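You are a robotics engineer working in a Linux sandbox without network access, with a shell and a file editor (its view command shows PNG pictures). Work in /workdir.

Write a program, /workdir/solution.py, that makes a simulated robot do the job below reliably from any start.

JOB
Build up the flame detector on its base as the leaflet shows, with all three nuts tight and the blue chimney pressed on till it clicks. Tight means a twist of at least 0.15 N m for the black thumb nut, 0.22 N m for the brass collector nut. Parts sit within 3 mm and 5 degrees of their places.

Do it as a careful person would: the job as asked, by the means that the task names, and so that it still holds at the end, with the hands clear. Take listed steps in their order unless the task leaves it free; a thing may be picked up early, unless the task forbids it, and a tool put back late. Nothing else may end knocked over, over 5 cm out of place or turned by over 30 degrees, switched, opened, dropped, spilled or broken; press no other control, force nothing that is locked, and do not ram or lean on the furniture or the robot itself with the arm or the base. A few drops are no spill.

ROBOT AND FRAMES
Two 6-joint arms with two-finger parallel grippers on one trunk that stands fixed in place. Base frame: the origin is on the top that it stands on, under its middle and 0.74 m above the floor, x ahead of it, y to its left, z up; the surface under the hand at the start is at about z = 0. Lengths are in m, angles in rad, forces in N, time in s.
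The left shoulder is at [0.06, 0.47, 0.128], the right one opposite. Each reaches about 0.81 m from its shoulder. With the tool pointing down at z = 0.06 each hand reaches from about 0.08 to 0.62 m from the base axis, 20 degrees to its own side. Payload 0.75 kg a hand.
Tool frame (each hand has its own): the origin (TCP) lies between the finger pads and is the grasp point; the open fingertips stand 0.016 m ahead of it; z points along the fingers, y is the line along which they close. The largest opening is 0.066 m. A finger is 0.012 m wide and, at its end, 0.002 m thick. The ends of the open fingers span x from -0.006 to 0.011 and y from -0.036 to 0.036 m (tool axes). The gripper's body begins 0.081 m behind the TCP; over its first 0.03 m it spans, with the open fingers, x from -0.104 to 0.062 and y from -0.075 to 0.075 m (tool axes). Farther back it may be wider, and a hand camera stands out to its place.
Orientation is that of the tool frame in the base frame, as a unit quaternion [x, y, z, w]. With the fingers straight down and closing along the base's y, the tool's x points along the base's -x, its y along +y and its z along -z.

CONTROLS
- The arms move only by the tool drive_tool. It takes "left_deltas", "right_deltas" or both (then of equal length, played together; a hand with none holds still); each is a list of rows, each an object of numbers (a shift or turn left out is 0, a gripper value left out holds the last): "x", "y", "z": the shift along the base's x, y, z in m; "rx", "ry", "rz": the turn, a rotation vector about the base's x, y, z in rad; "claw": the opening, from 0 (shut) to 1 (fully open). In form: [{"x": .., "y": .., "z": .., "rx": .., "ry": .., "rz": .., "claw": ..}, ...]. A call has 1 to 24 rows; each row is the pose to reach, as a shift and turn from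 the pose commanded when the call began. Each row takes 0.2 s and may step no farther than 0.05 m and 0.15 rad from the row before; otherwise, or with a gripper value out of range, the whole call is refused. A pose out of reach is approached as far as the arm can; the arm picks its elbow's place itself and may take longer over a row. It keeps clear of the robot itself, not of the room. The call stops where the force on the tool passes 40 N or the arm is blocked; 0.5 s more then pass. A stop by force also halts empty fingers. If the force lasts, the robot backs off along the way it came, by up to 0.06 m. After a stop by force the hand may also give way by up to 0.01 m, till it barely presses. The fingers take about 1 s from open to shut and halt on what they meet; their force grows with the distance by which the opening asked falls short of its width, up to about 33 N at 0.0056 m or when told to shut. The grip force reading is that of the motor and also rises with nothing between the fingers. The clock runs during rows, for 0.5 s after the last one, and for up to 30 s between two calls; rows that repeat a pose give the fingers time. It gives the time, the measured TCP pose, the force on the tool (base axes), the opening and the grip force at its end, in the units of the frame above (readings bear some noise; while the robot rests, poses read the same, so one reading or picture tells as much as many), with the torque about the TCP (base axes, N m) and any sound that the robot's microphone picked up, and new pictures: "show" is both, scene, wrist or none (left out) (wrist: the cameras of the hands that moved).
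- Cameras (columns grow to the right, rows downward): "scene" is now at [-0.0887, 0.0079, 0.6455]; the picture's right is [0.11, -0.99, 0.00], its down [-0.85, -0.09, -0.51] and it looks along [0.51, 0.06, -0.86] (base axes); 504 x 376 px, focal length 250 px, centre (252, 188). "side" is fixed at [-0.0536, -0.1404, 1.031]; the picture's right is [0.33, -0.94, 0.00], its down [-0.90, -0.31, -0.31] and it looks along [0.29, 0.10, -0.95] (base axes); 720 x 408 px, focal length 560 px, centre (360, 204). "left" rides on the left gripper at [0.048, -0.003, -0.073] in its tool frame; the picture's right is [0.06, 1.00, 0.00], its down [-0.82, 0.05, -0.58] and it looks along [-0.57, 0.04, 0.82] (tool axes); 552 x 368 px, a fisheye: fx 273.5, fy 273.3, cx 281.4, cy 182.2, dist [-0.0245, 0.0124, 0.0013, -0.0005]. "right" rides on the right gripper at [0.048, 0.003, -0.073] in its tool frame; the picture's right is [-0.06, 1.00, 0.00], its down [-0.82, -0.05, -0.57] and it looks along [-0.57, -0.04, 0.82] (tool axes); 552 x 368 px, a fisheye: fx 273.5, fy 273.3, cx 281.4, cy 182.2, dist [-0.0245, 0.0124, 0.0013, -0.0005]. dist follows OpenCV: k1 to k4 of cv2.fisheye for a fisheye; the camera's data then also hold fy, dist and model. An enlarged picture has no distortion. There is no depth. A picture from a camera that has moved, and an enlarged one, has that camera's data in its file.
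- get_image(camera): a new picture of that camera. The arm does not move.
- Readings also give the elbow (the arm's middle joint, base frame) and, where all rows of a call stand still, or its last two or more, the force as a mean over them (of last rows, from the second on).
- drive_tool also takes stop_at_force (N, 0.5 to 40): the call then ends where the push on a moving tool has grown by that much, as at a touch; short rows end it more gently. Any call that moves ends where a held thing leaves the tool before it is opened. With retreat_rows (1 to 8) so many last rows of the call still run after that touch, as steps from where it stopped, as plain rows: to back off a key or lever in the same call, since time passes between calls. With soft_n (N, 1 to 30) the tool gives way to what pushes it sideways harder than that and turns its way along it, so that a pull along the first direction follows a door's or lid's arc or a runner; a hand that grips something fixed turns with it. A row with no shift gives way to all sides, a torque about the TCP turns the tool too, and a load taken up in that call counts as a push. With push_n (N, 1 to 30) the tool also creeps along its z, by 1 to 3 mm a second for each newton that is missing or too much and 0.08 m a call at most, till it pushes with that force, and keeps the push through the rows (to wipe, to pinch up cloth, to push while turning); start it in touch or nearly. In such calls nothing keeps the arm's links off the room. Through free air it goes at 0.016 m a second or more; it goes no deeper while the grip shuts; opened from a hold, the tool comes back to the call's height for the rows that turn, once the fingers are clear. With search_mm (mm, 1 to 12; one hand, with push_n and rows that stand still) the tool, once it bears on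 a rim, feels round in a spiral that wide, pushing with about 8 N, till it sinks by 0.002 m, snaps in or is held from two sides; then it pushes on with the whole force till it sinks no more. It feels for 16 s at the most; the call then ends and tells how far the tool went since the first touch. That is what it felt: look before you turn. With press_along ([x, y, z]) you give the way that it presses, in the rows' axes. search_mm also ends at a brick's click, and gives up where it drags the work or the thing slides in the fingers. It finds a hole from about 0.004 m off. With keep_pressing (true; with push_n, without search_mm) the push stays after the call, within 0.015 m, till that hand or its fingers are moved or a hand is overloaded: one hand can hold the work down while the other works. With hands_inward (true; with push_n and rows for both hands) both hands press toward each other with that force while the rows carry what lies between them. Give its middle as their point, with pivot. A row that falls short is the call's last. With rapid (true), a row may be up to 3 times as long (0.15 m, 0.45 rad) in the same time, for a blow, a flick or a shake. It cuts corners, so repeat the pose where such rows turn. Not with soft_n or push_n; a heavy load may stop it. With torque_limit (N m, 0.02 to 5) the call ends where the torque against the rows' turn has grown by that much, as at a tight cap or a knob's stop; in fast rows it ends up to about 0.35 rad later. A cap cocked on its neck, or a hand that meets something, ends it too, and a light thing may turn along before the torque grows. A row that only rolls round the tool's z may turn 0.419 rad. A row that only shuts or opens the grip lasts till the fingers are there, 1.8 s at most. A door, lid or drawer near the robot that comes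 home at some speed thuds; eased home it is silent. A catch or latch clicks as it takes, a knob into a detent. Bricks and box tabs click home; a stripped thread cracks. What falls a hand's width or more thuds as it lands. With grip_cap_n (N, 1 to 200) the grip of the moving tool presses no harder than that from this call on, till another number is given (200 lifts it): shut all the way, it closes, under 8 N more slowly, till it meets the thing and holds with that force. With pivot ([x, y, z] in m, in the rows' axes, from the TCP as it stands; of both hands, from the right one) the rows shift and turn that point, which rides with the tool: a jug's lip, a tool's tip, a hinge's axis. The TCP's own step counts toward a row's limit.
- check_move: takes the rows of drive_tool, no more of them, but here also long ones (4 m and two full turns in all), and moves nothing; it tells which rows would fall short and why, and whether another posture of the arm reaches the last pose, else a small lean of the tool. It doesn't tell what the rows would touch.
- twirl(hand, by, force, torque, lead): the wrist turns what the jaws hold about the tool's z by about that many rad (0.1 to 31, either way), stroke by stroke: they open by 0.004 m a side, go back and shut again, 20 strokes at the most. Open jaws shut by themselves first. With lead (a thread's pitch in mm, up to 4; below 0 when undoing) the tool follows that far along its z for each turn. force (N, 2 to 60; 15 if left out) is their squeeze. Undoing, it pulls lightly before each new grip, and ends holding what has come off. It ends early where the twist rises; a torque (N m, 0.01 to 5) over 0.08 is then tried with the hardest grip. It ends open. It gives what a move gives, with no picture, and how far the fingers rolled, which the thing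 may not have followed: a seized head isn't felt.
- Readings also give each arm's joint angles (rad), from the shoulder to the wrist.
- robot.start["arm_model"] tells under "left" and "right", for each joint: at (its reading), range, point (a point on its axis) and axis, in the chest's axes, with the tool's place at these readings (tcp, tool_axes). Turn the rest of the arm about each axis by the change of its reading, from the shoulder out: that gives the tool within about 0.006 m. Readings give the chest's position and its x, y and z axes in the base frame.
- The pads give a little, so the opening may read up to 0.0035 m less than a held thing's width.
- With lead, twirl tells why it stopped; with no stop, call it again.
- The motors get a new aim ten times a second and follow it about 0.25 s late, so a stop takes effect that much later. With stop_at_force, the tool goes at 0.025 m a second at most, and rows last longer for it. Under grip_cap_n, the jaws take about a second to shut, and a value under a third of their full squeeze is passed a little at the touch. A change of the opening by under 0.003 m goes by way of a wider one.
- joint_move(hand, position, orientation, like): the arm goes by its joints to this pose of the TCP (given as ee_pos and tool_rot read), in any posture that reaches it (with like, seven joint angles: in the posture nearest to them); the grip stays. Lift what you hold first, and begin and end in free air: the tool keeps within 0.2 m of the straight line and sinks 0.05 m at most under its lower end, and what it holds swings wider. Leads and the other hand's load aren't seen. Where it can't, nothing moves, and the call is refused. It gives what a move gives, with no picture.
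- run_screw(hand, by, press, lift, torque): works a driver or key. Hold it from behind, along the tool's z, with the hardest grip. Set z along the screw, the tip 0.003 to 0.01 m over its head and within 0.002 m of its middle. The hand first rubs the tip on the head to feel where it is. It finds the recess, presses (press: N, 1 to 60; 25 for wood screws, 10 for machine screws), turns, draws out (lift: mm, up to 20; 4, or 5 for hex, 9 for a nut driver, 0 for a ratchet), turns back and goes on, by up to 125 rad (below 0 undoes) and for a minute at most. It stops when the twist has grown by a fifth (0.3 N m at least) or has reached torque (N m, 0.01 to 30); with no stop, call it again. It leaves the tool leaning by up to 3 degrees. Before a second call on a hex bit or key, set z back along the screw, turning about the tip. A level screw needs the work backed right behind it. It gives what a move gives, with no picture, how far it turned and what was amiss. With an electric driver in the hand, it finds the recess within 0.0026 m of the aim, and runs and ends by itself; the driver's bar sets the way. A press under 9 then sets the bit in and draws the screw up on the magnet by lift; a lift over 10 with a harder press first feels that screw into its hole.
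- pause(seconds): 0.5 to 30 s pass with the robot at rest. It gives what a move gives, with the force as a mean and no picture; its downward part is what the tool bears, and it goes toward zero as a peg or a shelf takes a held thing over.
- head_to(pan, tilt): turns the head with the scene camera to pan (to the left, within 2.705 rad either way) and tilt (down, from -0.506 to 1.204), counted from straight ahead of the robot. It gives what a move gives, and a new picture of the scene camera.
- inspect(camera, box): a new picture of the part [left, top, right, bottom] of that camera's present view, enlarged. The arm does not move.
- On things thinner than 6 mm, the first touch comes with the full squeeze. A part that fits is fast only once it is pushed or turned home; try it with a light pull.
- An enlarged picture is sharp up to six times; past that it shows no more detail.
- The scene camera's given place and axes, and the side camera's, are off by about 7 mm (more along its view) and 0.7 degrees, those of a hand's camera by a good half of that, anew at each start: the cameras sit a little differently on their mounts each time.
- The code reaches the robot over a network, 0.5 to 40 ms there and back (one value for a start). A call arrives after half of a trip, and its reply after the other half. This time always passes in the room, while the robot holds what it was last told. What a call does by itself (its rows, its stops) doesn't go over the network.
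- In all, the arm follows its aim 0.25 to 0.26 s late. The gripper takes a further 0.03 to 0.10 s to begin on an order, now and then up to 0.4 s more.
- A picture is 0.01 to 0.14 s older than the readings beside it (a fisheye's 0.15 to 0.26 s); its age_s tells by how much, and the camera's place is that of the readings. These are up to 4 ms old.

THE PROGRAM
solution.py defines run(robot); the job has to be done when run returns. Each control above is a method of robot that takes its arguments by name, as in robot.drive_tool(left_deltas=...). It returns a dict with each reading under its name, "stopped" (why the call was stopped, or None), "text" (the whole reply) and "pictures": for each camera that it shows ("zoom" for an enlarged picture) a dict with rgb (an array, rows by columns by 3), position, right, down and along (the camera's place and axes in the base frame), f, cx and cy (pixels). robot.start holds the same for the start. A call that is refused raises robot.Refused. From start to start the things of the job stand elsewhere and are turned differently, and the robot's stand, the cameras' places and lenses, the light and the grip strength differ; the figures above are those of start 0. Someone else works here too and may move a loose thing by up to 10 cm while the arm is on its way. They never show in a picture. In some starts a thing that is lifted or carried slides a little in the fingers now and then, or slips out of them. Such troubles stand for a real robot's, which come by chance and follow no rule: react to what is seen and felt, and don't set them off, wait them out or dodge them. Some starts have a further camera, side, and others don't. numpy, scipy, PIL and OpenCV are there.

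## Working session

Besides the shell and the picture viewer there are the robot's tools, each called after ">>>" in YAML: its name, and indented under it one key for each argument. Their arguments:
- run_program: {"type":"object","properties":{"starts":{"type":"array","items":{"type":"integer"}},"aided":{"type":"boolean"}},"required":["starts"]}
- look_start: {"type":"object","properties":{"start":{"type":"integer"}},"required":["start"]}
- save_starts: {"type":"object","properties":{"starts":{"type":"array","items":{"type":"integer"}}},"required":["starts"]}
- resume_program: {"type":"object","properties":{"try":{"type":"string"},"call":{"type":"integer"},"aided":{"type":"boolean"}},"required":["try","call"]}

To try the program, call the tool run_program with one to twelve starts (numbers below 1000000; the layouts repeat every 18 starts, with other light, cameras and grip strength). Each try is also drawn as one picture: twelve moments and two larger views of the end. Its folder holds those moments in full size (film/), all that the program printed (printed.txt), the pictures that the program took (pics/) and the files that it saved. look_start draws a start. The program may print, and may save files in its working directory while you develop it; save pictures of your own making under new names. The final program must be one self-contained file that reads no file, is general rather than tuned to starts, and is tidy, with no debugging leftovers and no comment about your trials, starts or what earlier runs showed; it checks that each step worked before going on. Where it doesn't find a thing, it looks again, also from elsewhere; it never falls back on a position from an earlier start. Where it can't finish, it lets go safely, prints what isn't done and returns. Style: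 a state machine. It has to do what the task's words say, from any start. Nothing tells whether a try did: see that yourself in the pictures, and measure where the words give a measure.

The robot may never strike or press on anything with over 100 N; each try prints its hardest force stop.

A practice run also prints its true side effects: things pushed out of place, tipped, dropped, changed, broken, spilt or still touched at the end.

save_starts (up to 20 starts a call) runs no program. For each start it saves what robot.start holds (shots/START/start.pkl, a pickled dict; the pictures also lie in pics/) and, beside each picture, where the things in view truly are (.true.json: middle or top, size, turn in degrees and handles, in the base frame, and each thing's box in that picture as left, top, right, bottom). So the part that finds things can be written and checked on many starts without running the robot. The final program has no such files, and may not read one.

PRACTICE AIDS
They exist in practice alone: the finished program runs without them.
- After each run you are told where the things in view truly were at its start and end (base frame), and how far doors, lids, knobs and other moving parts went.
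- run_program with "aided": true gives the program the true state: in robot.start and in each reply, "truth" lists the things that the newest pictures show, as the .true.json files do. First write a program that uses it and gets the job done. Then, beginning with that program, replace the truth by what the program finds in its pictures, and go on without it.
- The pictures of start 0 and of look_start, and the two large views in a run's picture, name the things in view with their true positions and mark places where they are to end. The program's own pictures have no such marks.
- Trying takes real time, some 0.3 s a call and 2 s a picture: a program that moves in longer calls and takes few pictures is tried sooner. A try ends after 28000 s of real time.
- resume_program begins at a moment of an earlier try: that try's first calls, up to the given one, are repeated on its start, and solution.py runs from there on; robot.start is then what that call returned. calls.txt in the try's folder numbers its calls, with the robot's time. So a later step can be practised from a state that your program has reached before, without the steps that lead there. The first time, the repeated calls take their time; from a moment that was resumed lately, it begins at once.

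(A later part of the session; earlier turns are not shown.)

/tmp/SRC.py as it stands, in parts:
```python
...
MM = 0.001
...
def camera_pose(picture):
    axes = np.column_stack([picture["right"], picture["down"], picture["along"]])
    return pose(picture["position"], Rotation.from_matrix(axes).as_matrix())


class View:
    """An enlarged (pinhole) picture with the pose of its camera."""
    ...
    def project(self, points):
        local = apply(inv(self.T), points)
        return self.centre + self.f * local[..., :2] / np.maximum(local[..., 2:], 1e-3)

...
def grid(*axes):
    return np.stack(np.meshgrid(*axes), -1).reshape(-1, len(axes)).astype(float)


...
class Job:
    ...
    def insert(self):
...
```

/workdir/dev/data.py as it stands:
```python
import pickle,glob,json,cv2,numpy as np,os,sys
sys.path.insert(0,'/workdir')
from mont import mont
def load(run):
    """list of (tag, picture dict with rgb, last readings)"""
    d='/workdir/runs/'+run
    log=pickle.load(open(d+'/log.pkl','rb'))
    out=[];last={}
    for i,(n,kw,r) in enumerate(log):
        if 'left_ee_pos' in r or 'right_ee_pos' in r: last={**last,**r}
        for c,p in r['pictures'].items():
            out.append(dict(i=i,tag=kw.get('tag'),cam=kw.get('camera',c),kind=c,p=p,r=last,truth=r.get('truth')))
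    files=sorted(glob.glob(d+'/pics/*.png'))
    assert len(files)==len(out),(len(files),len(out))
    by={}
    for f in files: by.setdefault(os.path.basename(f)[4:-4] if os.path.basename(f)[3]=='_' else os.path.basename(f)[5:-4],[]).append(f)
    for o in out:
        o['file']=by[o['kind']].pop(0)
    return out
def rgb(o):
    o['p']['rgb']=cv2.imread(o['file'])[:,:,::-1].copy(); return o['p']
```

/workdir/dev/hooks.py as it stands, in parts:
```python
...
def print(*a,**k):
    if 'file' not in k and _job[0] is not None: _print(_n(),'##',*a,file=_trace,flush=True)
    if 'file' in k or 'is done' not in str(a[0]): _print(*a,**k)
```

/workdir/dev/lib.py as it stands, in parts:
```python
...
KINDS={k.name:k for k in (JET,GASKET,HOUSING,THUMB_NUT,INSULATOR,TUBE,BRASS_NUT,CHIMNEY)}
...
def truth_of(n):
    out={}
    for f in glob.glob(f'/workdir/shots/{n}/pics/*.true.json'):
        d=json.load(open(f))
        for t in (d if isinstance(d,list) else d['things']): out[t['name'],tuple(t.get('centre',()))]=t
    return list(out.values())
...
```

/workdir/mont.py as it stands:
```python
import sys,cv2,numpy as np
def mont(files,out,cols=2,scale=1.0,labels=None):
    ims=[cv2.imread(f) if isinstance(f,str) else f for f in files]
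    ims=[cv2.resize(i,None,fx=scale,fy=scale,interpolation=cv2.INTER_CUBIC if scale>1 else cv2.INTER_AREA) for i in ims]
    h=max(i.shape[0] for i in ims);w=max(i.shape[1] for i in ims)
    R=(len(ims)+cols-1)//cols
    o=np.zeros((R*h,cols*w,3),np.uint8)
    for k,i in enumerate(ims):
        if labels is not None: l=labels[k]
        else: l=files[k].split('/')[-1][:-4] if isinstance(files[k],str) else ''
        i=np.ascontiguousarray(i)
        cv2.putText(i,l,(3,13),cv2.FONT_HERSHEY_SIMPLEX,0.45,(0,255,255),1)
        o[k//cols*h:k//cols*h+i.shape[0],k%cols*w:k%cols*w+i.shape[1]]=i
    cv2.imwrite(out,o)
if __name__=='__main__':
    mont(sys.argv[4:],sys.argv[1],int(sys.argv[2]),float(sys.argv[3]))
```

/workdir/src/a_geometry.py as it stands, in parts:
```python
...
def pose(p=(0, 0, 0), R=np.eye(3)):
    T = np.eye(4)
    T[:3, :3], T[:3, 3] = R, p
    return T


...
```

```bash
cd /workdir; cd runs/010_start11; cut -c1-200 trace.txt | sed -e "s/stopped in row.*/STOP/" | awk '$1>=1175' | grep -v "settle calls\| plan \|== CARRY\|== PICK" | awk '/roll M/{n++; if(n%6!=1) next} {print}' | head -135
```

```text
1175 == CHECK 3 right t 1913.9
1179 placed [0.52, 0.41] 0.53 p [  8.9 -48.3  47.1] tilt 0.7 TRUE [ -7. -48.  46.] yaw -36 tilt 0 base [233.  38.] -108
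1179 ## Step 4 is done: the black thumb nut is in its place.
1179 == CHOOSE 4 right t 1913.9
1184 exam black thumb nut 0.69 mid [329.  -39.7   7. ] tilt 0 moved [-0.   1.3  0. ] err [-0.   1.3  0. ] tilt 0
1187 exam black thumb nut 0.49 mid [328.7 -39.    6.8] tilt 1 moved [-0.3  0.7 -0.2] err [-0.3  2.  -0.2] tilt 0
1190   push [  0.1  -0.  -11.6] went [  0.9  -0.2 -11. ] F [-0.1  0.2  2.1] w 37.1 [] TRUE [ 96. -79.  -4.] yaw -17 tilt 0 base [233.  38.] -108
1193 in hand 0.61 held [-0.9  0.  11.5] axis [10.3  0.6] change [-0.2 -0.1 -1. ] [0.6 1.3 0.2] w 20.9
1193 == INSERT 4 left t 1950.3
1201 obs [0.54, 0.49, (0.47, 0.44)] p [ 3.7 47.7 81.3] tilt 2.6 change [-0.  -0.1  0.3] [0.1 0.1 0. ] TRUE [18. 45. 79.] yaw 139 tilt 2 base [233.  38.] -108
1203   push [ 0.1 -0.1 -6.7] went [ 0.5  0.3 -1.9] F [ 0.4  1.6 -0.4] w 20.4 ['STOP
1204   push [ 0.1 -0.  -4.8] went [-0.   0.1 -0. ] F [-0.7  0.1 -0.3] w 20.4 ['STOP
1208 obs [0.55, 0.51, (0.55, 0.56)] p [ 8.2 48.7 54.2] tilt 0.5 change [-0.5 -0.2 -0.1] [0.6 0.5 0.2] TRUE [22. 44. 54.] yaw 143 tilt 0 base [233.  38.] -108
1211 == CHECK 4 left t 1980.2
1215 placed [0.53, 0.48] 0.53 p [ 7.9 48.4 55.1] tilt 0.6 TRUE [22. 44. 54.] yaw 143 tilt 0 base [233.  38.] -108
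1215 == SCREW 4 left t 1980.2
1220 placed [0.63, 0.47] 0.34 p [ 8.3 48.6 57.8] tilt 0.5 TRUE [22. 44. 54.] yaw 143 tilt 0 base [233.  38.] -108
1225   push [ -0.   -0.  -20.7] went [  0.6   0.7 -20.2] F [ 0.9 -0.3  1.9] w 31.1 [] TRUE [22. 44. 54.] yaw 143 tilt 0 base [233.  38.] -108
1227   roll M 0.01 w 20.5 tcp [11.  51.3 68.5] F [ 2.1 -1.1  0.7] [] TRUE [21. 43. 54.] yaw 74 tilt 0 base [233.  39.] -107
1239   roll M 0.04 w 20.4 tcp [ 8.6 50.  65.6] F [ 3.3 -3.9  0. ] [] TRUE [22. 44. 53.] yaw 16 tilt 0 base [232.  39.] -107
1251   roll M 0.06 w 21.0 tcp [ 5.1 47.3 67.7] F [-2.9  3.2  3.2] [] TRUE [21. 44. 51.] yaw -35 tilt 0 base [232.  40.] -106
1263   roll M -0.01 w 20.6 tcp [ 7.9 48.  67.1] F [-3.8  1.9  1.3] [] TRUE [23. 43. 51.] yaw 163 tilt 0 base [233.  40.] -108
1275   roll M -0.02 w 20.7 tcp [ 8.3 48.  67.1] F [-1.9  0.8 -0.1] [] TRUE [22. 43. 51.] yaw 15 tilt 0 base [234.  40.] -108
1287   roll M 0.00 w 20.4 tcp [ 9.5 49.1 67.5] F [-1.1 -0.1  0.2] [] TRUE [22. 43. 50.] yaw 137 tilt 0 base [234.  40.] -108
1299   roll M 0.05 w 20.7 tcp [ 9.7 49.7 67.9] F [-0.1 -2.1 -0.4] [] TRUE [22. 43. 49.] yaw -168 tilt 0 base [234.  40.] -108
1311   roll M 0.04 w 20.8 tcp [ 9.  48.9 67.9] F [ 0.8 -2.1  0.2] [] TRUE [22. 43. 48.] yaw 139 tilt 0 base [234.  40.] -108
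1323   roll M -0.02 w 21.0 tcp [ 8.7 48.5 67.5] F [ 0.1 -0.6  0.2] [] TRUE [22. 43. 47.] yaw 83 tilt 0 base [234.  40.] -108
1339   tighten rolled 0.18 True M [-0.03, 0.15, 0.21, 0.23, 0.28] [] grip 33.2 TRUE [22. 43. 46.] yaw 138 tilt 0 base [234.  40.] -108
1342 == CHECK 4 left t 2237.1
1346 placed [0.63, 0.52] 0.56 p [ 8.6 47.9 47.7] tilt 1.1 TRUE [22. 43. 46.] yaw 138 tilt 0 base [234.  40.] -108
1346 ## Step 5 is done: the black thumb nut is in its place.
1346 == CHOOSE 5 left t 2237.1
1349 exam white insulator 0.79 mid [ 308.4 -199.9   17.8] tilt 0 moved [0.4 0.1 1.8] err [0.4 1.1 1.8] tilt 0
1351 exam white insulator 0.67 mid [ 307.7 -201.    17.5] tilt 1 moved [-0.8 -1.1 -0.4] err [-0.3  0.   1.5] tilt 0
1355   push [  0.   -0.  -10.4] went [-0.1  0.8 -9.9] F [1.1 0.7 2.8] w 36.7 [] TRUE [  74. -241.    6.] yaw 98 tilt 0 base [234.  40.] -108
1358 in hand 0.61 held [ 0.  -0.2 11.6] axis [ 0.6 -0.1] change [-1.7 -0.1 -2. ] [-0.1 -0.5 -0. ] w 20.6
1358 == INSERT 5 right t 2266.8
1364 obs [0.56, 0.41, (0.55, 0.47)] p [ 8.8  2.6 93.3] tilt 1.9 change [-0.1 -0.  -0. ] [ 0.1 -0.1  0. ] TRUE [ 8.  0. 92.] yaw -122 tilt 2 base [234.  40.] -108
1374   push [ 0.   0.  -9.3] went [-0.7  0.1 -8.4] F [1.8 3.  6.4] w 20.6 [] TRUE [-1.  0. 88.] yaw -122 tilt 0 base [234.  40.] -108
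1378 obs [0.57, 0.42, (0.51, 0.5)] p [ 0.9 -0.3 88.9] tilt 1.1 change [-0.1 -0.1  0.1] [ 0.3 -0.2  0. ] TRUE [-1.  0. 88.] yaw -122 tilt 0 base [234.  40.] -108
1381 == CHECK 5 right t 2306.8
1385 placed [0.58, 0.43] 0.45 p [ 0.6 -0.3 90. ] tilt 0.9 TRUE [-1.  0. 88.] yaw -122 tilt 0 base [234.  40.] -108
1390 exam white insulator 0.51 mid [232.3  40.4  98.3] tilt 0 moved [ 0.5 -0.3 -1.3] err [-0.7  0.4  0.3] tilt 0
1392   push [ -0.1   0.1 -10.8] went [ -0.4   2.1 -11.1] F [ 0.6 -1.2  2.7] w 37.1 [] TRUE [-1.  0. 88.] yaw -122 tilt 0 base [234.  40.] -108
1395 in hand 0.58 held [ 1.3  0.  11.6] axis [ 0.3 -0.4] change [-1.   0.1 -1.1] [-0.4 -0.2 -0. ] w 20.3
1395 == INSERT 5 left t 2329.6
1401 obs [0.59, 0.52, (0.58, 0.51)] p [  1.7  -0.1 110.9] tilt 1.2 change [-0. -0.  0.] [ 0.1 -0.   0. ] TRUE [ -1.   0. 109.] yaw 45 tilt 1 base [234.  40.] -108
1404   push [ 0.1 -0.1 -9.5] went [-0.2  0.8 -7.6] F [ 1.5 -1.6  7.6] w 20.3 [] TRUE [-1.  1. 88.] yaw 45 tilt 1 base [234.  40.] -108
1408 obs [0.59, 0.54, (0.53, 0.52)] p [ 0.5  0.2 89.6] tilt 0.1 change [-0.   0.  -0.1] [-0. -0. -0.] TRUE [-1.  1. 88.] yaw 45 tilt 1 base [234.  40.] -108
1411 == CHECK 5 left t 2354.5
1415 placed [0.63, 0.54] 0.53 p [ 0.6  0.8 89.4] tilt 0.6 TRUE [-1.  1. 88.] yaw 43 tilt 0 base [234.  40.] -108
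1415 ## Step 6 is done: the white insulator is in its place.
1415 == CHOOSE 6 left t 2354.5
1417 exam collector tube 0.73 mid [330.7  67.3  33. ] tilt 0 moved [-1.3  1.3  0. ] err [-1.3  1.3  0. ] tilt 0
1419 exam collector tube 0.75 mid [330.9  67.5  33. ] tilt 0 moved [ 0.1  0.2 -0. ] err [-1.1  1.5  0. ] tilt 0
1422   push [  0.    0.  -25.9] went [  1.5   0.1 -27.1] F [ 1.4 -1.6  1.7] w 27.0 [] TRUE [98.  26.  -3.8] yaw -129 tilt 0 base [234.  40.] -108
1425 in hand 0.72 held [3.  0.1 6.6] axis [0.4 0.6] change [-0.1 -0.5 -0.2] [ 0.6 -0.   0. ] w 10.4
1425 == INSERT 6 left t 2377.9
1430 obs [0.64, 0.54, (0.62, 0.53)] p [  7.7  -4.  129.7] tilt 1.9 change [ 0.4  0.1 -0.9] [-0.1 -0.  -0. ] TRUE [  4.   -4.  127.2] yaw -146 tilt 2 base [234.  40.] -108
1434   push [  0.5  -0.2 -42.9] went [  1.7   0.  -39.4] F [-0.7  2.   0.5] w 10.4 ['STOP
1438 obs [0.62, 0.54, (0.56, 0.52)] p [ 1.9  1.1 63.3] tilt 0.6 change [-0.6  0.2  0.7] [-0.2 -0.2 -0. ] TRUE [ 0.   1.  62.2] yaw -146 tilt 1 base [234.  40.] -108
1443 obs [0.62, 0.53, (0.65, 0.46)] p [  1.    1.6 103.8] tilt 1.9 change [ 0.1 -0.   0.2] [0.  0.2 0. ] TRUE [ -1.    1.  106.2] yaw -146 tilt 2 base [234.  40.] -108
1455   push [  0.5  -0.3 -43.1] went [-0.2 -0.2 -4.8] F [-2.1  4.8 -1.2] w 10.4 ['STOP
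1456   push [  0.4  -0.3 -38.4] went [ 1.1 -2.4 -1.2] F [-0.4  0.4  0.9] w 10.4 ['STOP
1460 obs [0.62, 0.53, (0.62, 0.44)] p [  2.4   2.1 100.9] tilt 1.9 change [1.4 0.4 1. ] [-0.5  1.6  0. ] TRUE [ 1.   1.  99.2] yaw -143 tilt 2 base [234.  40.] -108
1465 obs [0.62, 0.54, (0.64, 0.46)] p [  0.3   4.8 114.6] tilt 2.8 change [ 0.1 -0.  -0. ] [ 0.   0.1 -0. ] TRUE [ -1.    4.  117.2] yaw -143 tilt 2 base [234.  40.] -108
1475   push [  0.6  -0.3 -41.5] went [  1.2  -0.8 -40.4] F [ 0.2 -0.7  2.2] w 10.4 [] TRUE [ 0.   2.  65.2] yaw -142 tilt 1 base [234.  40.] -108
1479 obs [0.61, 0.53, (0.56, 0.49)] p [ 1.4  1.  66.3] tilt 0.6 change [-0.4 -0.  -0.3] [ 0.1 -0.4 -0. ] TRUE [ 0.   2.  65.2] yaw -142 tilt 1 base [234.  40.] -108
1482 == CHECK 6 left t 2467.6
1486 placed [0.65, 0.53] 0.29 p [ 1.1  1.7 63.8] tilt 0.7 TRUE [ 0.   1.  62.2] yaw -142 tilt 0 base [234.  40.] -108
1491 placed [0.59, 0.53] 0.55 p [ 0.9  1.3 63.5] tilt 0.5 TRUE [ 0.   1.  62.2] yaw -142 tilt 0 base [234.  40.] -108
1491 ## Step 7 is done: the collector tube is in its place.
1491 == CHOOSE 7 left t 2474.0
1494 exam white insulator 0.76 mid [ 114.7 -315.7    7.9] tilt 0 moved [0.7 0.3 1.9] err [0.7 0.3 1.9] tilt 0
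1496 exam white insulator 0.61 mid [ 114.9 -315.4    7.7] tilt 1 moved [ 0.3  0.3 -0.2] err [0.9 0.6 1.7] tilt 0
1500   push [  0.  -0. -12.] went [ -0.1   0.9 -13. ] F [0.6 1.  2.5] w 37.1 [] TRUE [-120. -356.   -4.] yaw -164 tilt 0 base [234.  40.] -108
1503 in hand 0.52 held [ 2.2 -0.2 12.4] axis [11.9  0.3] change [-0.4 -0.2  0.3] [ 0.3 -0.1  0.1] w 20.4
1503 == INSERT 7 right t 2502.0
1509 obs [0.57, 0.42, (0.54, 0.47)] p [ 12.1   5.8 127.9] tilt 1.3 change [-0.1 -0.   0.1] [0.2 0.  0.1] TRUE [ 12.   2. 127.] yaw -54 tilt 2 base [234.  40.] -108
1515   push [  0.    0.  -29.1] went [ -1.3  -0.6 -27.5] F [2.  9.3 2. ] w 20.2 [] TRUE [ -1.   1. 102.] yaw -54 tilt 0 base [234.  40.] -108
1519 obs [0.56, 0.42, (0.41, 0.43)] p [ -0.6   0.7 102.6] tilt 0.3 change [-0.1 -0.   0.1] [0.1 0.  0.1] TRUE [ -1.   1. 102.] yaw -54 tilt 0 base [234.  40.] -108
1522 == CHECK 7 right t 2534.1
1526 placed [0.59, 0.38] 0.28 p [  0.9   1.5 103.8] tilt 2.1 TRUE [ -2.   1. 102.] yaw -54 tilt 0 base [234.  40.] -108
1531 placed [0.57, 0.4] 0.54 p [  0.8   0.1 103. ] tilt 1.1 TRUE [ -2.   1. 102.] yaw -54 tilt 0 base [234.  40.] -108
1531 ## Step 8 is done: the white insulator is in its place.
1531 == CHOOSE 8 right t 2543.8
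1536 exam brass collector nut 0.69 mid [222.8 -62.5  16.5] tilt 0 moved [-3.2 -1.5 -0.5] err [-0.2  0.5 -0.5] tilt 0
1538 exam brass collector nut 0.71 mid [223.5 -62.9  17.6] tilt 0 moved [ 0.7 -0.5  1.2] err [0.5 0.1 0.6] tilt 0
1539   push [ -0.    0.  -22.2] went [  0.6   0.2 -21.3] F [ 0.5 -1.6  2.2] w 52.9 [] TRUE [ -11. -103.   -4.] yaw 46 tilt 0 base [234.  40.] -108
1542 in hand 0.74 held [-1.2 -0.   6.9] axis [ 0.4 -0.6] change [-0.9  0.2 -2.9] [-0.6 -0.7 -0. ] w 37.3
1542 == INSERT 8 left t 2573.5
1548 obs [0.62, 0.51, (0.67, 0.5)] p [  7.2  -6.  160. ] tilt 1.3 change [-0.   0.   0.1] [ 0. -0.  0.] TRUE [  2.  -6. 159.] yaw 89 tilt 2 base [234.  40.] -108
1561 obs [0.61, 0.52, (0.61, 0.57)] p [ -0.2   0.5 101. ] tilt 0.5 change [ 0.  -0.  -0.1] [0.  0.1 0. ] TRUE [ -2.   1. 100.] yaw 89 tilt 1 base [234.  40.] -108
1571   push [  0.1  -0.1 -11.1] went [ -0.9   1.5 -10.4] F [-1.   1.6 -1.3] w 37.3 ['STOP
1575 obs [0.6, 0.51, (0.57, 0.5)] p [ 0.6  0.2 89.6] tilt 0.7 change [-0.  -0.1  0.3] [0.3 0.2 0. ] TRUE [-1.  0. 88.] yaw 88 tilt 0 base [234.  40.] -108
1578 == CHECK 8 left t 2659.8
1582 placed [0.64, 0.59] 0.47 p [ 0.6  0.3 89.9] tilt 0.7 TRUE [-1.  0. 88.] yaw 88 tilt 0 base [234.  40.] -108
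1582 == SCREW 8 left t 2659.8
1587 placed [0.62, 0.57] 0.50 p [ 0.7  0.4 89.8] tilt 0.8 TRUE [-1.  0. 88.] yaw 88 tilt 0 base [234.  40.] -108
1591   push [ -0.   -0.  -24.8] went [ -0.1   0.2 -25.8] F [ 1.1 -2.6  1.7] w 47.1 [] TRUE [-1.  0. 88.] yaw 88 tilt 0 base [234.  40.] -108
1593   roll M 0.06 w 36.7 tcp [  1.9   2.2 116.6] F [ 0.8 -1.5  0.2] [] TRUE [ 0.  1. 88.] yaw -65 tilt 0 base [233.  40.] -108
1605   roll M 0.14 w 36.7 tcp [ -6.8  -3.7 118.8] F [-6.8  5.7 -2.1] [] TRUE [ 1.  1. 85.] yaw 174 tilt 1 base [230.  44.] -111
1634   tighten rolled 2.62 False M [-0.07, 0.02, 0.06, 0.1, 0.07, 0.05, 0.08, 0.08, 0.05, 0.06, -0.0, 0.0, -0.04, -0.0, -0.02, 0.02, -0.03, 0.03, 0.03, 0.04, 0.0, 0.05, 0.05, 0.05, 0.02, 0.02, 0.03, 0
1634 ## Step 9: the brass collector nut has come off its thread.
1634 == RECOVER 8 left t 2748.6
1636 == CHECK 8 left t 2751.3
1640 placed [0.53, 0.48] 0.45 p [ 0.1  0.6 85.5] tilt 0.4 TRUE [ 0.  1. 84.] yaw -134 tilt 0 base [226.  47.] -109
1640 == SCREW 8 left t 2751.3
1646 placed [0.62, 0.54] 0.44 p [ 0.9  0.3 86. ] tilt 0.9 TRUE [ 0.  1. 84.] yaw -134 tilt 0 base [226.  47.] -109
1649   push [ -0.   -0.  -26.4] went [  0.2  -0.1 -26.8] F [ 0.5 -1.4  1.8] w 46.9 [] TRUE [ 0.  1. 84.] yaw -134 tilt 0 base [226.  47.] -109
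1659   tighten rolled 0.23 True M [-0.01, 0.24, 0.28, 0.32, 0.32, 0.34, 0.37] [] grip 33.0 TRUE [ 0.  1. 84.] yaw 75 tilt 0 base [226.  47.] -109
1662 == CHECK 8 left t 2794.3
1666 placed [0.61, 0.53] 0.49 p [ 1.   0.4 85.3] tilt 0.9 TRUE [ 0.  1. 84.] yaw 75 tilt 0 base [226.  47.] -109
1666 ## Step 9 is done: the brass collector nut is in its place.
1666 == CHOOSE 9 left t 2794.3
1669 exam blue chimney 0.83 mid [ 266.1 -260.4   25.8] tilt 0 moved [ 1.1 -0.4  1.8] err [1.1 0.6 1.8] tilt 0
1671 exam blue chimney 0.82 mid [ 266.4 -260.4   26.3] tilt 0 moved [0.2 0.  0.4] err [1.4 0.6 2.3] tilt 0
1673   push [  0.1  -0.1 -24.1] went [  0.9   1.3 -23.4] F [1.4 0.5 2.2] w 34.8 [] TRUE [  39. -308.    6.] yaw 18 tilt 0 base [226.  47.] -109
1676 in hand 0.76 held [ 3.1 -0.1  8.6] axis [-12.    0.2] change [-0.5 -0.2 -0.7] [ 0.2  0.3 -0.1] w 18.8
1676 == INSERT 9 right t 2822.6
1682 obs [0.49, 0.43, (0.7, 0.55)] p [  7.2   6.1 138.8] tilt 1.5 change [ 0.  -0.   0.1] [ 0. -0. -0.] TRUE [  7.   4. 139.] yaw 45 tilt 1 base [226.  47.] -109
1687   push [  0.2  -0.1 -12.5] went [-0.6 -0.5 -5.8] F [-0.6 -2.7 -2.2] w 18.8 ['STOP
1688   push [ 0.1 -0.1 -6.7] went [-0.4  0.5 -0.5] F [0.6 1.6 2.1] w 18.8 [] TRUE [ -2.   2. 124.] yaw 45 tilt 2 base [226.  47.] -109
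1692 obs [0.57, 0.4, (0.75, 0.58)] p [ -0.2   0.7 124.2] tilt 1.8 change [ 0.4 -0.  -0.2] [ 0.1  1.3 -0.1] TRUE [ -2.   2. 124.] yaw 45 tilt 2 base [226.  47.] -109
1695 == CHECK 9 right t 2851.8
1699 placed [0.49, 0.41] 0.71 p [  0.5   0.5 119.5] tilt 0.9 TRUE [ -1.   1. 119.] yaw 46 tilt 0 base [226.  47.] -109
1699 == PRESS 9 right t 2851.8
1705 placed [0.62, 0.48] 0.56 p [  0.4   0.5 120.3] tilt 0.8 TRUE [ -1.   1. 119.] yaw 46 tilt 0 base [226.  47.] -109
1707   push [ -0.  -0. -26.] went [  0.6   0.4 -26.6] F [ 0.8 -0.7  2.1] w 29.1 [] TRUE [ -1.   1. 119.] yaw 46 tilt 0 base [226.  47.] -109
1709   push [-0. -0. -6.] went [ 0.1 -0.1 -0.5] F [-1.5  1.5 14. ] w 18.7 ['heard: snap'] TRUE [ -1.   1. 119.] yaw 46 tilt 0 base [226.  47.] -109
1710   push [-0. -0. -6.] went [-0.   0.1 -0. ] F [-2.1  2.7 17.1] w 18.7 [] TRUE [ -1.   1. 119.] yaw 46 tilt 0 base [226.  47.] -109
1711   push [-0. -0. -6.] went [ 0.3 -0.6 -1.7] F [-1.9  4.8 22.9] w 18.7 [] TRUE [ -1.   1. 118.] yaw 46 tilt 0 base [226.  47.] -109
1712   push [-0. -0. -6.] went [ 0.   0.1 -0. ] F [-3.2  7.5 31.3] w 18.7 [] TRUE [ -1.   1. 118.] yaw 46 tilt 0 base [226.  47.] -109
1716 == CHECK 9 left t 2890.9
1720 placed [0.64, 0.48] 0.59 p [  0.8   0.3 119.4] tilt 0.9 TRUE [ -1.   1. 119.] yaw 48 tilt 0 base [226.  47.] -109
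```

```bash
cd /workdir; python3 - <<'E'
exec(open('/workdir/dev/lib.py').read())
L=pickle.load(open('runs/010_start11/log.pkl','rb'))
np.set_printoptions(precision=2)
for i in list(range(203,214)):
    n,k,r=L[i]
    if n=='drive_tool':
        rows=k.get('left_deltas') or k.get('right_deltas'); side='left' if 'left_deltas' in k else 'right'
        print(i,side,len(rows),'last',np.array([rows[-1][a] for a in 'xyz'])/MM,'maxz %.0f'%max(x['z']/MM for x in rows),'pos',np.array(r[side+'_ee_pos'])/MM,'q',np.array(r[side+'_joint angles']),'t',r['t'],[l for l in r['text'].split('\n') if not l.startswith(('left_','right_','chest','head','t:','left joints','right joints'))][:3])
E
python3 mont.py /tmp/m.png 2 1.3 runs/010_start3/pics/006_scene.png runs/010_start11/film.png 2>&1 | tail -1
```

```text
203 left 2 last [0. 0. 0.] maxz 0 pos [126.3 322.8  46.8] q [ 1.08 -0.32  0.    2.57  0.06  1.07  0.21] t 369.9 []
204 left 4 last [ 0.  0. 40.] maxz 40 pos [120.7 330.8  79.2] q [ 1.09 -0.4   0.    2.51  0.06  1.25  0.23] t 371.3 []
206 left 2 last [-0.01 -0.19 55.35] maxz 55 pos [122.8 325.5 137.2] q [ 1.09 -0.5   0.    2.36  0.06  1.48  0.24] t 373.1 []
207 left 22 last [ 133.06 -272.23   -9.96] maxz 26 pos [257.4  50.3 128.2] q [1.1  0.56 0.   1.1  0.06 1.71 0.3 ] t 378.1 []
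210 left 14 last [  2.26  -0.25 -23.44] maxz 27 pos [253.7  48.7 125.6] q [1.08 0.88 0.   0.63 0.18 2.19 0.32] t 381.4 ['left hand out of reach, approached as far as the arm can: row 6 (row 6: joint 5 at its end (1 is at the shoulder); short by 0.009 m and 0.105 rad)']
211 left 12 last [  5.96   1.35 -20.84] maxz 27 pos [253.7  48.6 125.6] q [1.08 0.88 0.   0.63 0.18 2.19 0.32] t 382.1 ['left hand out of reach, approached as far as the arm can: row 1 (row 1: joint 5 at its end (1 is at the shoulder); short by 0.022 m and 0.0 rad)']
212 left 12 last [  5.96   1.45 -20.84] maxz 27 pos [253.6  48.7 125.6] q [1.08 0.88 0.   0.63 0.18 2.19 0.32] t 382.8 ['left hand out of reach, approached as far as the arm can: row 1 (row 1: joint 5 at its end (1 is at the shoulder); short by 0.023 m and 0.0 rad)']
213 left 12 last [  6.06   1.35 -20.84] maxz 27 pos [252.8  49.9 124.6] q [1.08 0.87 0.   0.64 0.18 2.19 0.32] t 383.6 ['left hand out of reach, approached as far as the arm can: row 1 (row 1: joint 5 at its end (1 is at the shoulder); short by 0.024 m and 0.0 rad)']
```

View /workdir/runs/010_start3/pics/006_scene.png

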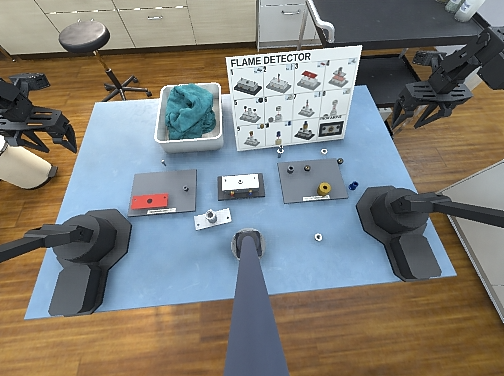

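```bash
cd /workdir
cat > dev/scenes.py <<'E'
exec(open('/workdir/dev/lib.py').read())
import os
sys.path.insert(0,'/workdir/dev')
from data import load,rgb
def surveys(run):
    """list of (tiles, truth, readings) for each batch of scene tiles"""
    D=load(run); out=[]; cur=None; start=D[0]['truth']
    for o in D:
        if o['kind']=='zoom' and o['cam']=='scene':
            if cur is None or o['i']!=last+1: cur=dict(tiles=[],truth=o['truth'],r=o['r'],i=o['i'],run=run); out.append(cur)
            cur['tiles'].append(o); last=o['i']
    for s in out:
        base=start or truth_of(int(run.split('start')[1])%18)
        s['truth']=list(s['truth'] or base); names={t['name'] for t in s['truth']}
        s['truth']+=[t for t in base if t['name'] not in names and t['name'] not in KINDS]
    return out
E
python3 - <<'E'
exec(open('/workdir/dev/scenes.py').read())
for run in '005_start0 005_start4 005_start6 005_start7 005_start8 010_start3 010_start11'.split():
    S=surveys(run); print(run,[(s['i'],len(s['tiles']),round(s['tiles'][0]['p']['f'])) for s in S][:8], S[0]['tiles'][0]['p'].keys())
E
```

```text
005_start0 [(4, 12, 1002)] dict_keys(['position', 'right', 'down', 'along', 'f', 'cx', 'cy', 'age_s'])
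005_start4 [(4, 6, 793)] dict_keys(['position', 'right', 'down', 'along', 'f', 'cx', 'cy', 'age_s'])
005_start6 [(4, 6, 808)] dict_keys(['position', 'right', 'down', 'along', 'f', 'cx', 'cy', 'age_s'])
005_start7 [(4, 8, 827)] dict_keys(['position', 'right', 'down', 'along', 'f', 'cx', 'cy', 'age_s'])
005_start8 [(4, 8, 907)] dict_keys(['position', 'right', 'down', 'along', 'f', 'cx', 'cy', 'age_s'])
010_start3 [(6, 8, 806), (19, 8, 806), (32, 8, 806), (45, 8, 806), (58, 8, 806), (71, 8, 806), (84, 8, 806), (97, 8, 806)] dict_keys(['position', 'right', 'down', 'along', 'f', 'cx', 'cy', 'age_s'])
010_start11 [(7, 8, 824), (86, 8, 824), (671, 8, 824), (705, 8, 824), (739, 8, 824), (771, 8, 824)] dict_keys(['position', 'right', 'down', 'along', 'f', 'cx', 'cy', 'age_s'])
```

```bash
cd /workdir; cat > src/f_scene.py <<'E'


# ---------------------------------------------------------------------------
# Finding the things on the table
# ---------------------------------------------------------------------------

TABLE = grid([-0.03, 0.58], [-0.52, 0.52], [0.0])
CELL = 0.75 * MM
TILE = np.array([126, 94])


def overhead(pictures, T):
    """Pictures taken from one place, joined and redrawn as if the camera there looked straight down."""
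    eye, size = T[:3, 3], (np.ptp(TABLE, axis=0)[1::-1] / CELL).astype(int)
    centre = (TABLE.max(0) - eye)[1::-1] / CELL
    down = pose(eye, np.column_stack([-Y, -X, -Z]))
    rgb = np.zeros((*size[::-1], 3), np.uint8)

    def lens(f, cx, cy):
        return np.array([[f, 0, cx - 0.5], [0, f, cy - 0.5], [0, 0, 1]])
    for picture in pictures:
        turn = (inv(T @ inv(camera_pose(pictures[0])) @ camera_pose(picture)) @ down)[:3, :3]
        H = lens(picture["f"], picture["cx"], picture["cy"]) @ turn @ np.linalg.inv(lens(eye[2] / CELL, *centre))
        cv2.warpPerspective(picture["rgb"], H, tuple(size), rgb, cv2.INTER_LINEAR | cv2.WARP_INVERSE_MAP,
                            cv2.BORDER_TRANSPARENT)
    return View(dict(rgb=rgb, f=eye[2] / CELL, cx=centre[0], cy=centre[1]), down)
E
python3 - <<'E'
exec(open('/workdir/dev/scenes.py').read())
ims=[]
for run,k in (('005_start0',0),('005_start4',0),('005_start6',0),('005_start7',0),('005_start8',0),('010_start3',0),('010_start11',0),('010_start11',2)):
    s=surveys(run)[k]; D=load(run); whole=[o for o in D if o['kind']=='scene' and o['i']<s['i']][-1]
    P=[rgb(whole)]+[rgb(o) for o in s['tiles']]
    v=overhead(P,camera_pose(P[0])); ims.append(cv2.resize(v.rgb[:,:,::-1],None,fx=0.68,fy=0.68,interpolation=cv2.INTER_AREA))
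cv2.imwrite('/tmp/m.png',np.vstack([np.hstack(ims[i:i+2]) for i in (0,2,6)]))
E
```

```text
(no output)
```

View /tmp/m.png

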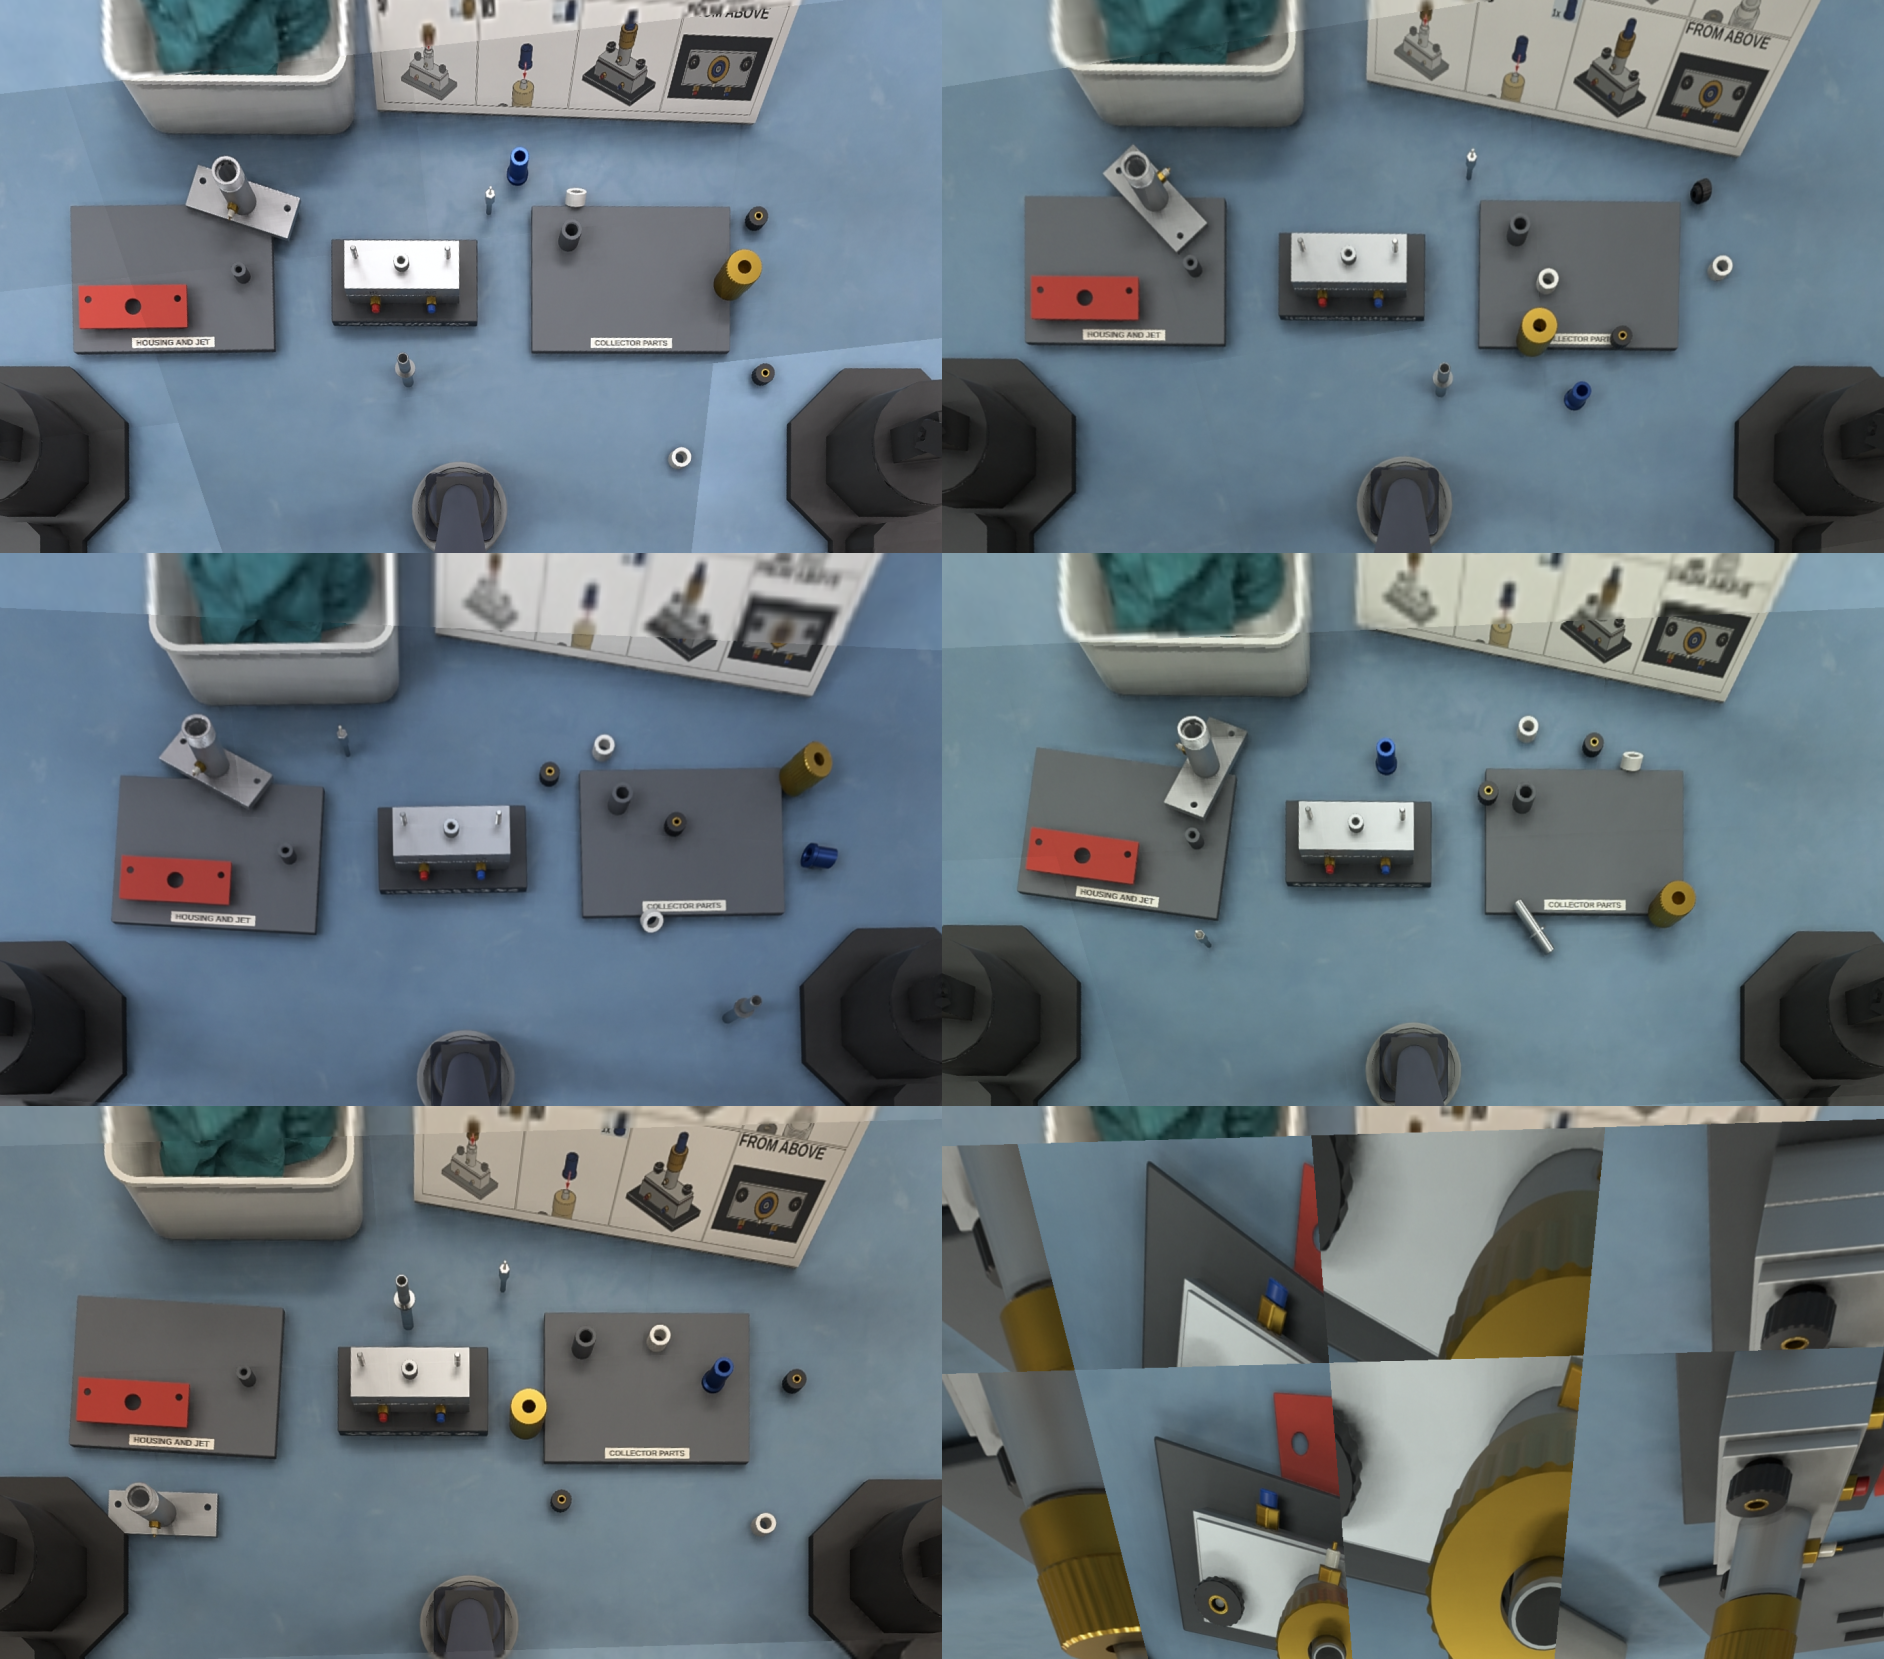

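```bash
cd /workdir; sed -i "s|files=sorted(glob.glob(d+'/pics/\*.png'))|files=sorted(glob.glob(d+'/pics/*.png'),key=lambda f:int(os.path.basename(f).split('_')[0]))|" dev/data.py
cat > /tmp/t.py <<'E'
exec(open('/workdir/dev/scenes.py').read())
import pickle
out=[]
for run,k in (('005_start0',0),('005_start4',0),('005_start6',0),('005_start7',0),('005_start8',0),('010_start3',0),('010_start11',0),('010_start11',2)):
    s=surveys(run)[k]; D=load(run); whole=[o for o in D if o['kind']=='scene' and o['i']<s['i']][-1]
    P=[rgb(whole)]+[rgb(o) for o in s['tiles']]
    out.append((run,P,s['truth'],k))
pickle.dump(out,open('/tmp/scenes.pkl','wb'))
np.set_printoptions(precision=2)
for run,P,truth,k in out[:7]:
    v=overhead(P,camera_pose(P[0])); L=v.light
    def desc(px): m=np.median(px,0); return np.array([m.mean(),m[0]-m[1],m[2]-m[1]])
    mat=desc(L[300:700].reshape(-1,3)); s='%s mat %s'%(run,mat)
    for t in truth:
        if t['name'] in ('red gasket','blue chimney','brass collector nut','black thumb nut','white insulator','collector board'):
            c=v.project(np.array(t['centre'])).astype(int); W=L[c[1]-30:c[1]+30,c[0]-30:c[0]+30].reshape(-1,3)
            f={'red':W[:,0]-W[:,1],'blu':W[:,2]-W[:,0],'bra':W[:,1]-W[:,2],'bla':-W.mean(1),'whi':W.mean(1),'col':-abs(W.mean(1)-np.median(W.mean(1)))}[t['name'][:3]]
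            d=desc(W[np.argsort(-f)[:500]]); s+=' %s %s'%(t['name'][:3],d-[mat[0],0,0])
    print(s)
E
python3 /tmp/t.py
```

```text
005_start0 mat [ 5.12 -0.14  0.12] red [-0.24  0.77 -0.07] whi [ 0.28  0.   -0.  ] whi [ 0.47  0.   -0.01] bla [-0.52 -0.01 -0.02] bla [-0.45  0.02  0.03] bra [-0.09  0.19 -0.71] blu [-0.98 -0.36  0.52] col [-0.12 -0.02  0.04]
005_start4 mat [ 5.01 -0.16  0.1 ] red [-0.24  0.74 -0.1 ] whi [ 0.52 -0.   -0.04] whi [ 0.51 -0.   -0.03] bla [-0.79 -0.06  0.04] bla [-1.09 -0.06  0.06] bra [ 0.05  0.18 -0.73] blu [-0.77 -0.3   0.44] col [-0.13 -0.03  0.02]
005_start6 mat [ 4.95 -0.16  0.16] red [-0.2   0.74 -0.04] whi [0.54 0.   0.  ] whi [ 0.55 -0.01  0.01] bla [-0.64 -0.06  0.08] bla [-0.8  -0.02  0.02] bra [-0.24  0.17 -0.56] blu [-0.71 -0.3   0.45] col [-0.19 -0.04  0.07]
005_start7 mat [ 5.04 -0.17  0.07] red [-0.25  0.73 -0.12] whi [ 0.51 -0.02 -0.04] whi [ 0.31 -0.01 -0.06] bla [-0.82 -0.11  0.01] bla [-0.71 -0.06  0.01] bra [-0.19  0.17 -0.73] blu [-0.93 -0.36  0.46] col [-0.12 -0.04  0.  ]
005_start8 mat [ 5.12 -0.11  0.06] red [-0.18  0.76 -0.12] whi [ 0.48  0.02 -0.06] whi [ 0.48  0.02 -0.06] bla [-0.77 -0.05 -0.08] bla [-0.7  -0.05 -0.02] bra [-0.66  0.2  -0.87] blu [-0.91 -0.3   0.43] col [-0.14  0.   -0.03]
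010_start3 mat [ 5.13 -0.15  0.13] red [-0.17  0.73 -0.05] whi [ 0.51 -0.04  0.  ] whi [ 0.5  -0.03  0.  ] bla [-0.94 -0.04  0.04] bla [-0.99 -0.12  0.09] bra [-0.16  0.12 -0.66] blu [-0.95 -0.38  0.53] col [-0.13 -0.08  0.08]
010_start11 mat [ 4.98 -0.1   0.07] red [-0.25  0.79 -0.13] whi [ 0.57  0.03 -0.06] whi [ 0.55  0.03 -0.07] bla [-0.97 -0.05  0.  ] bla [-0.51  0.03 -0.12] bra [ 0.25  0.19 -0.75] blu [-0.5  -0.25  0.39] col [-0.1   0.01 -0.02]
```

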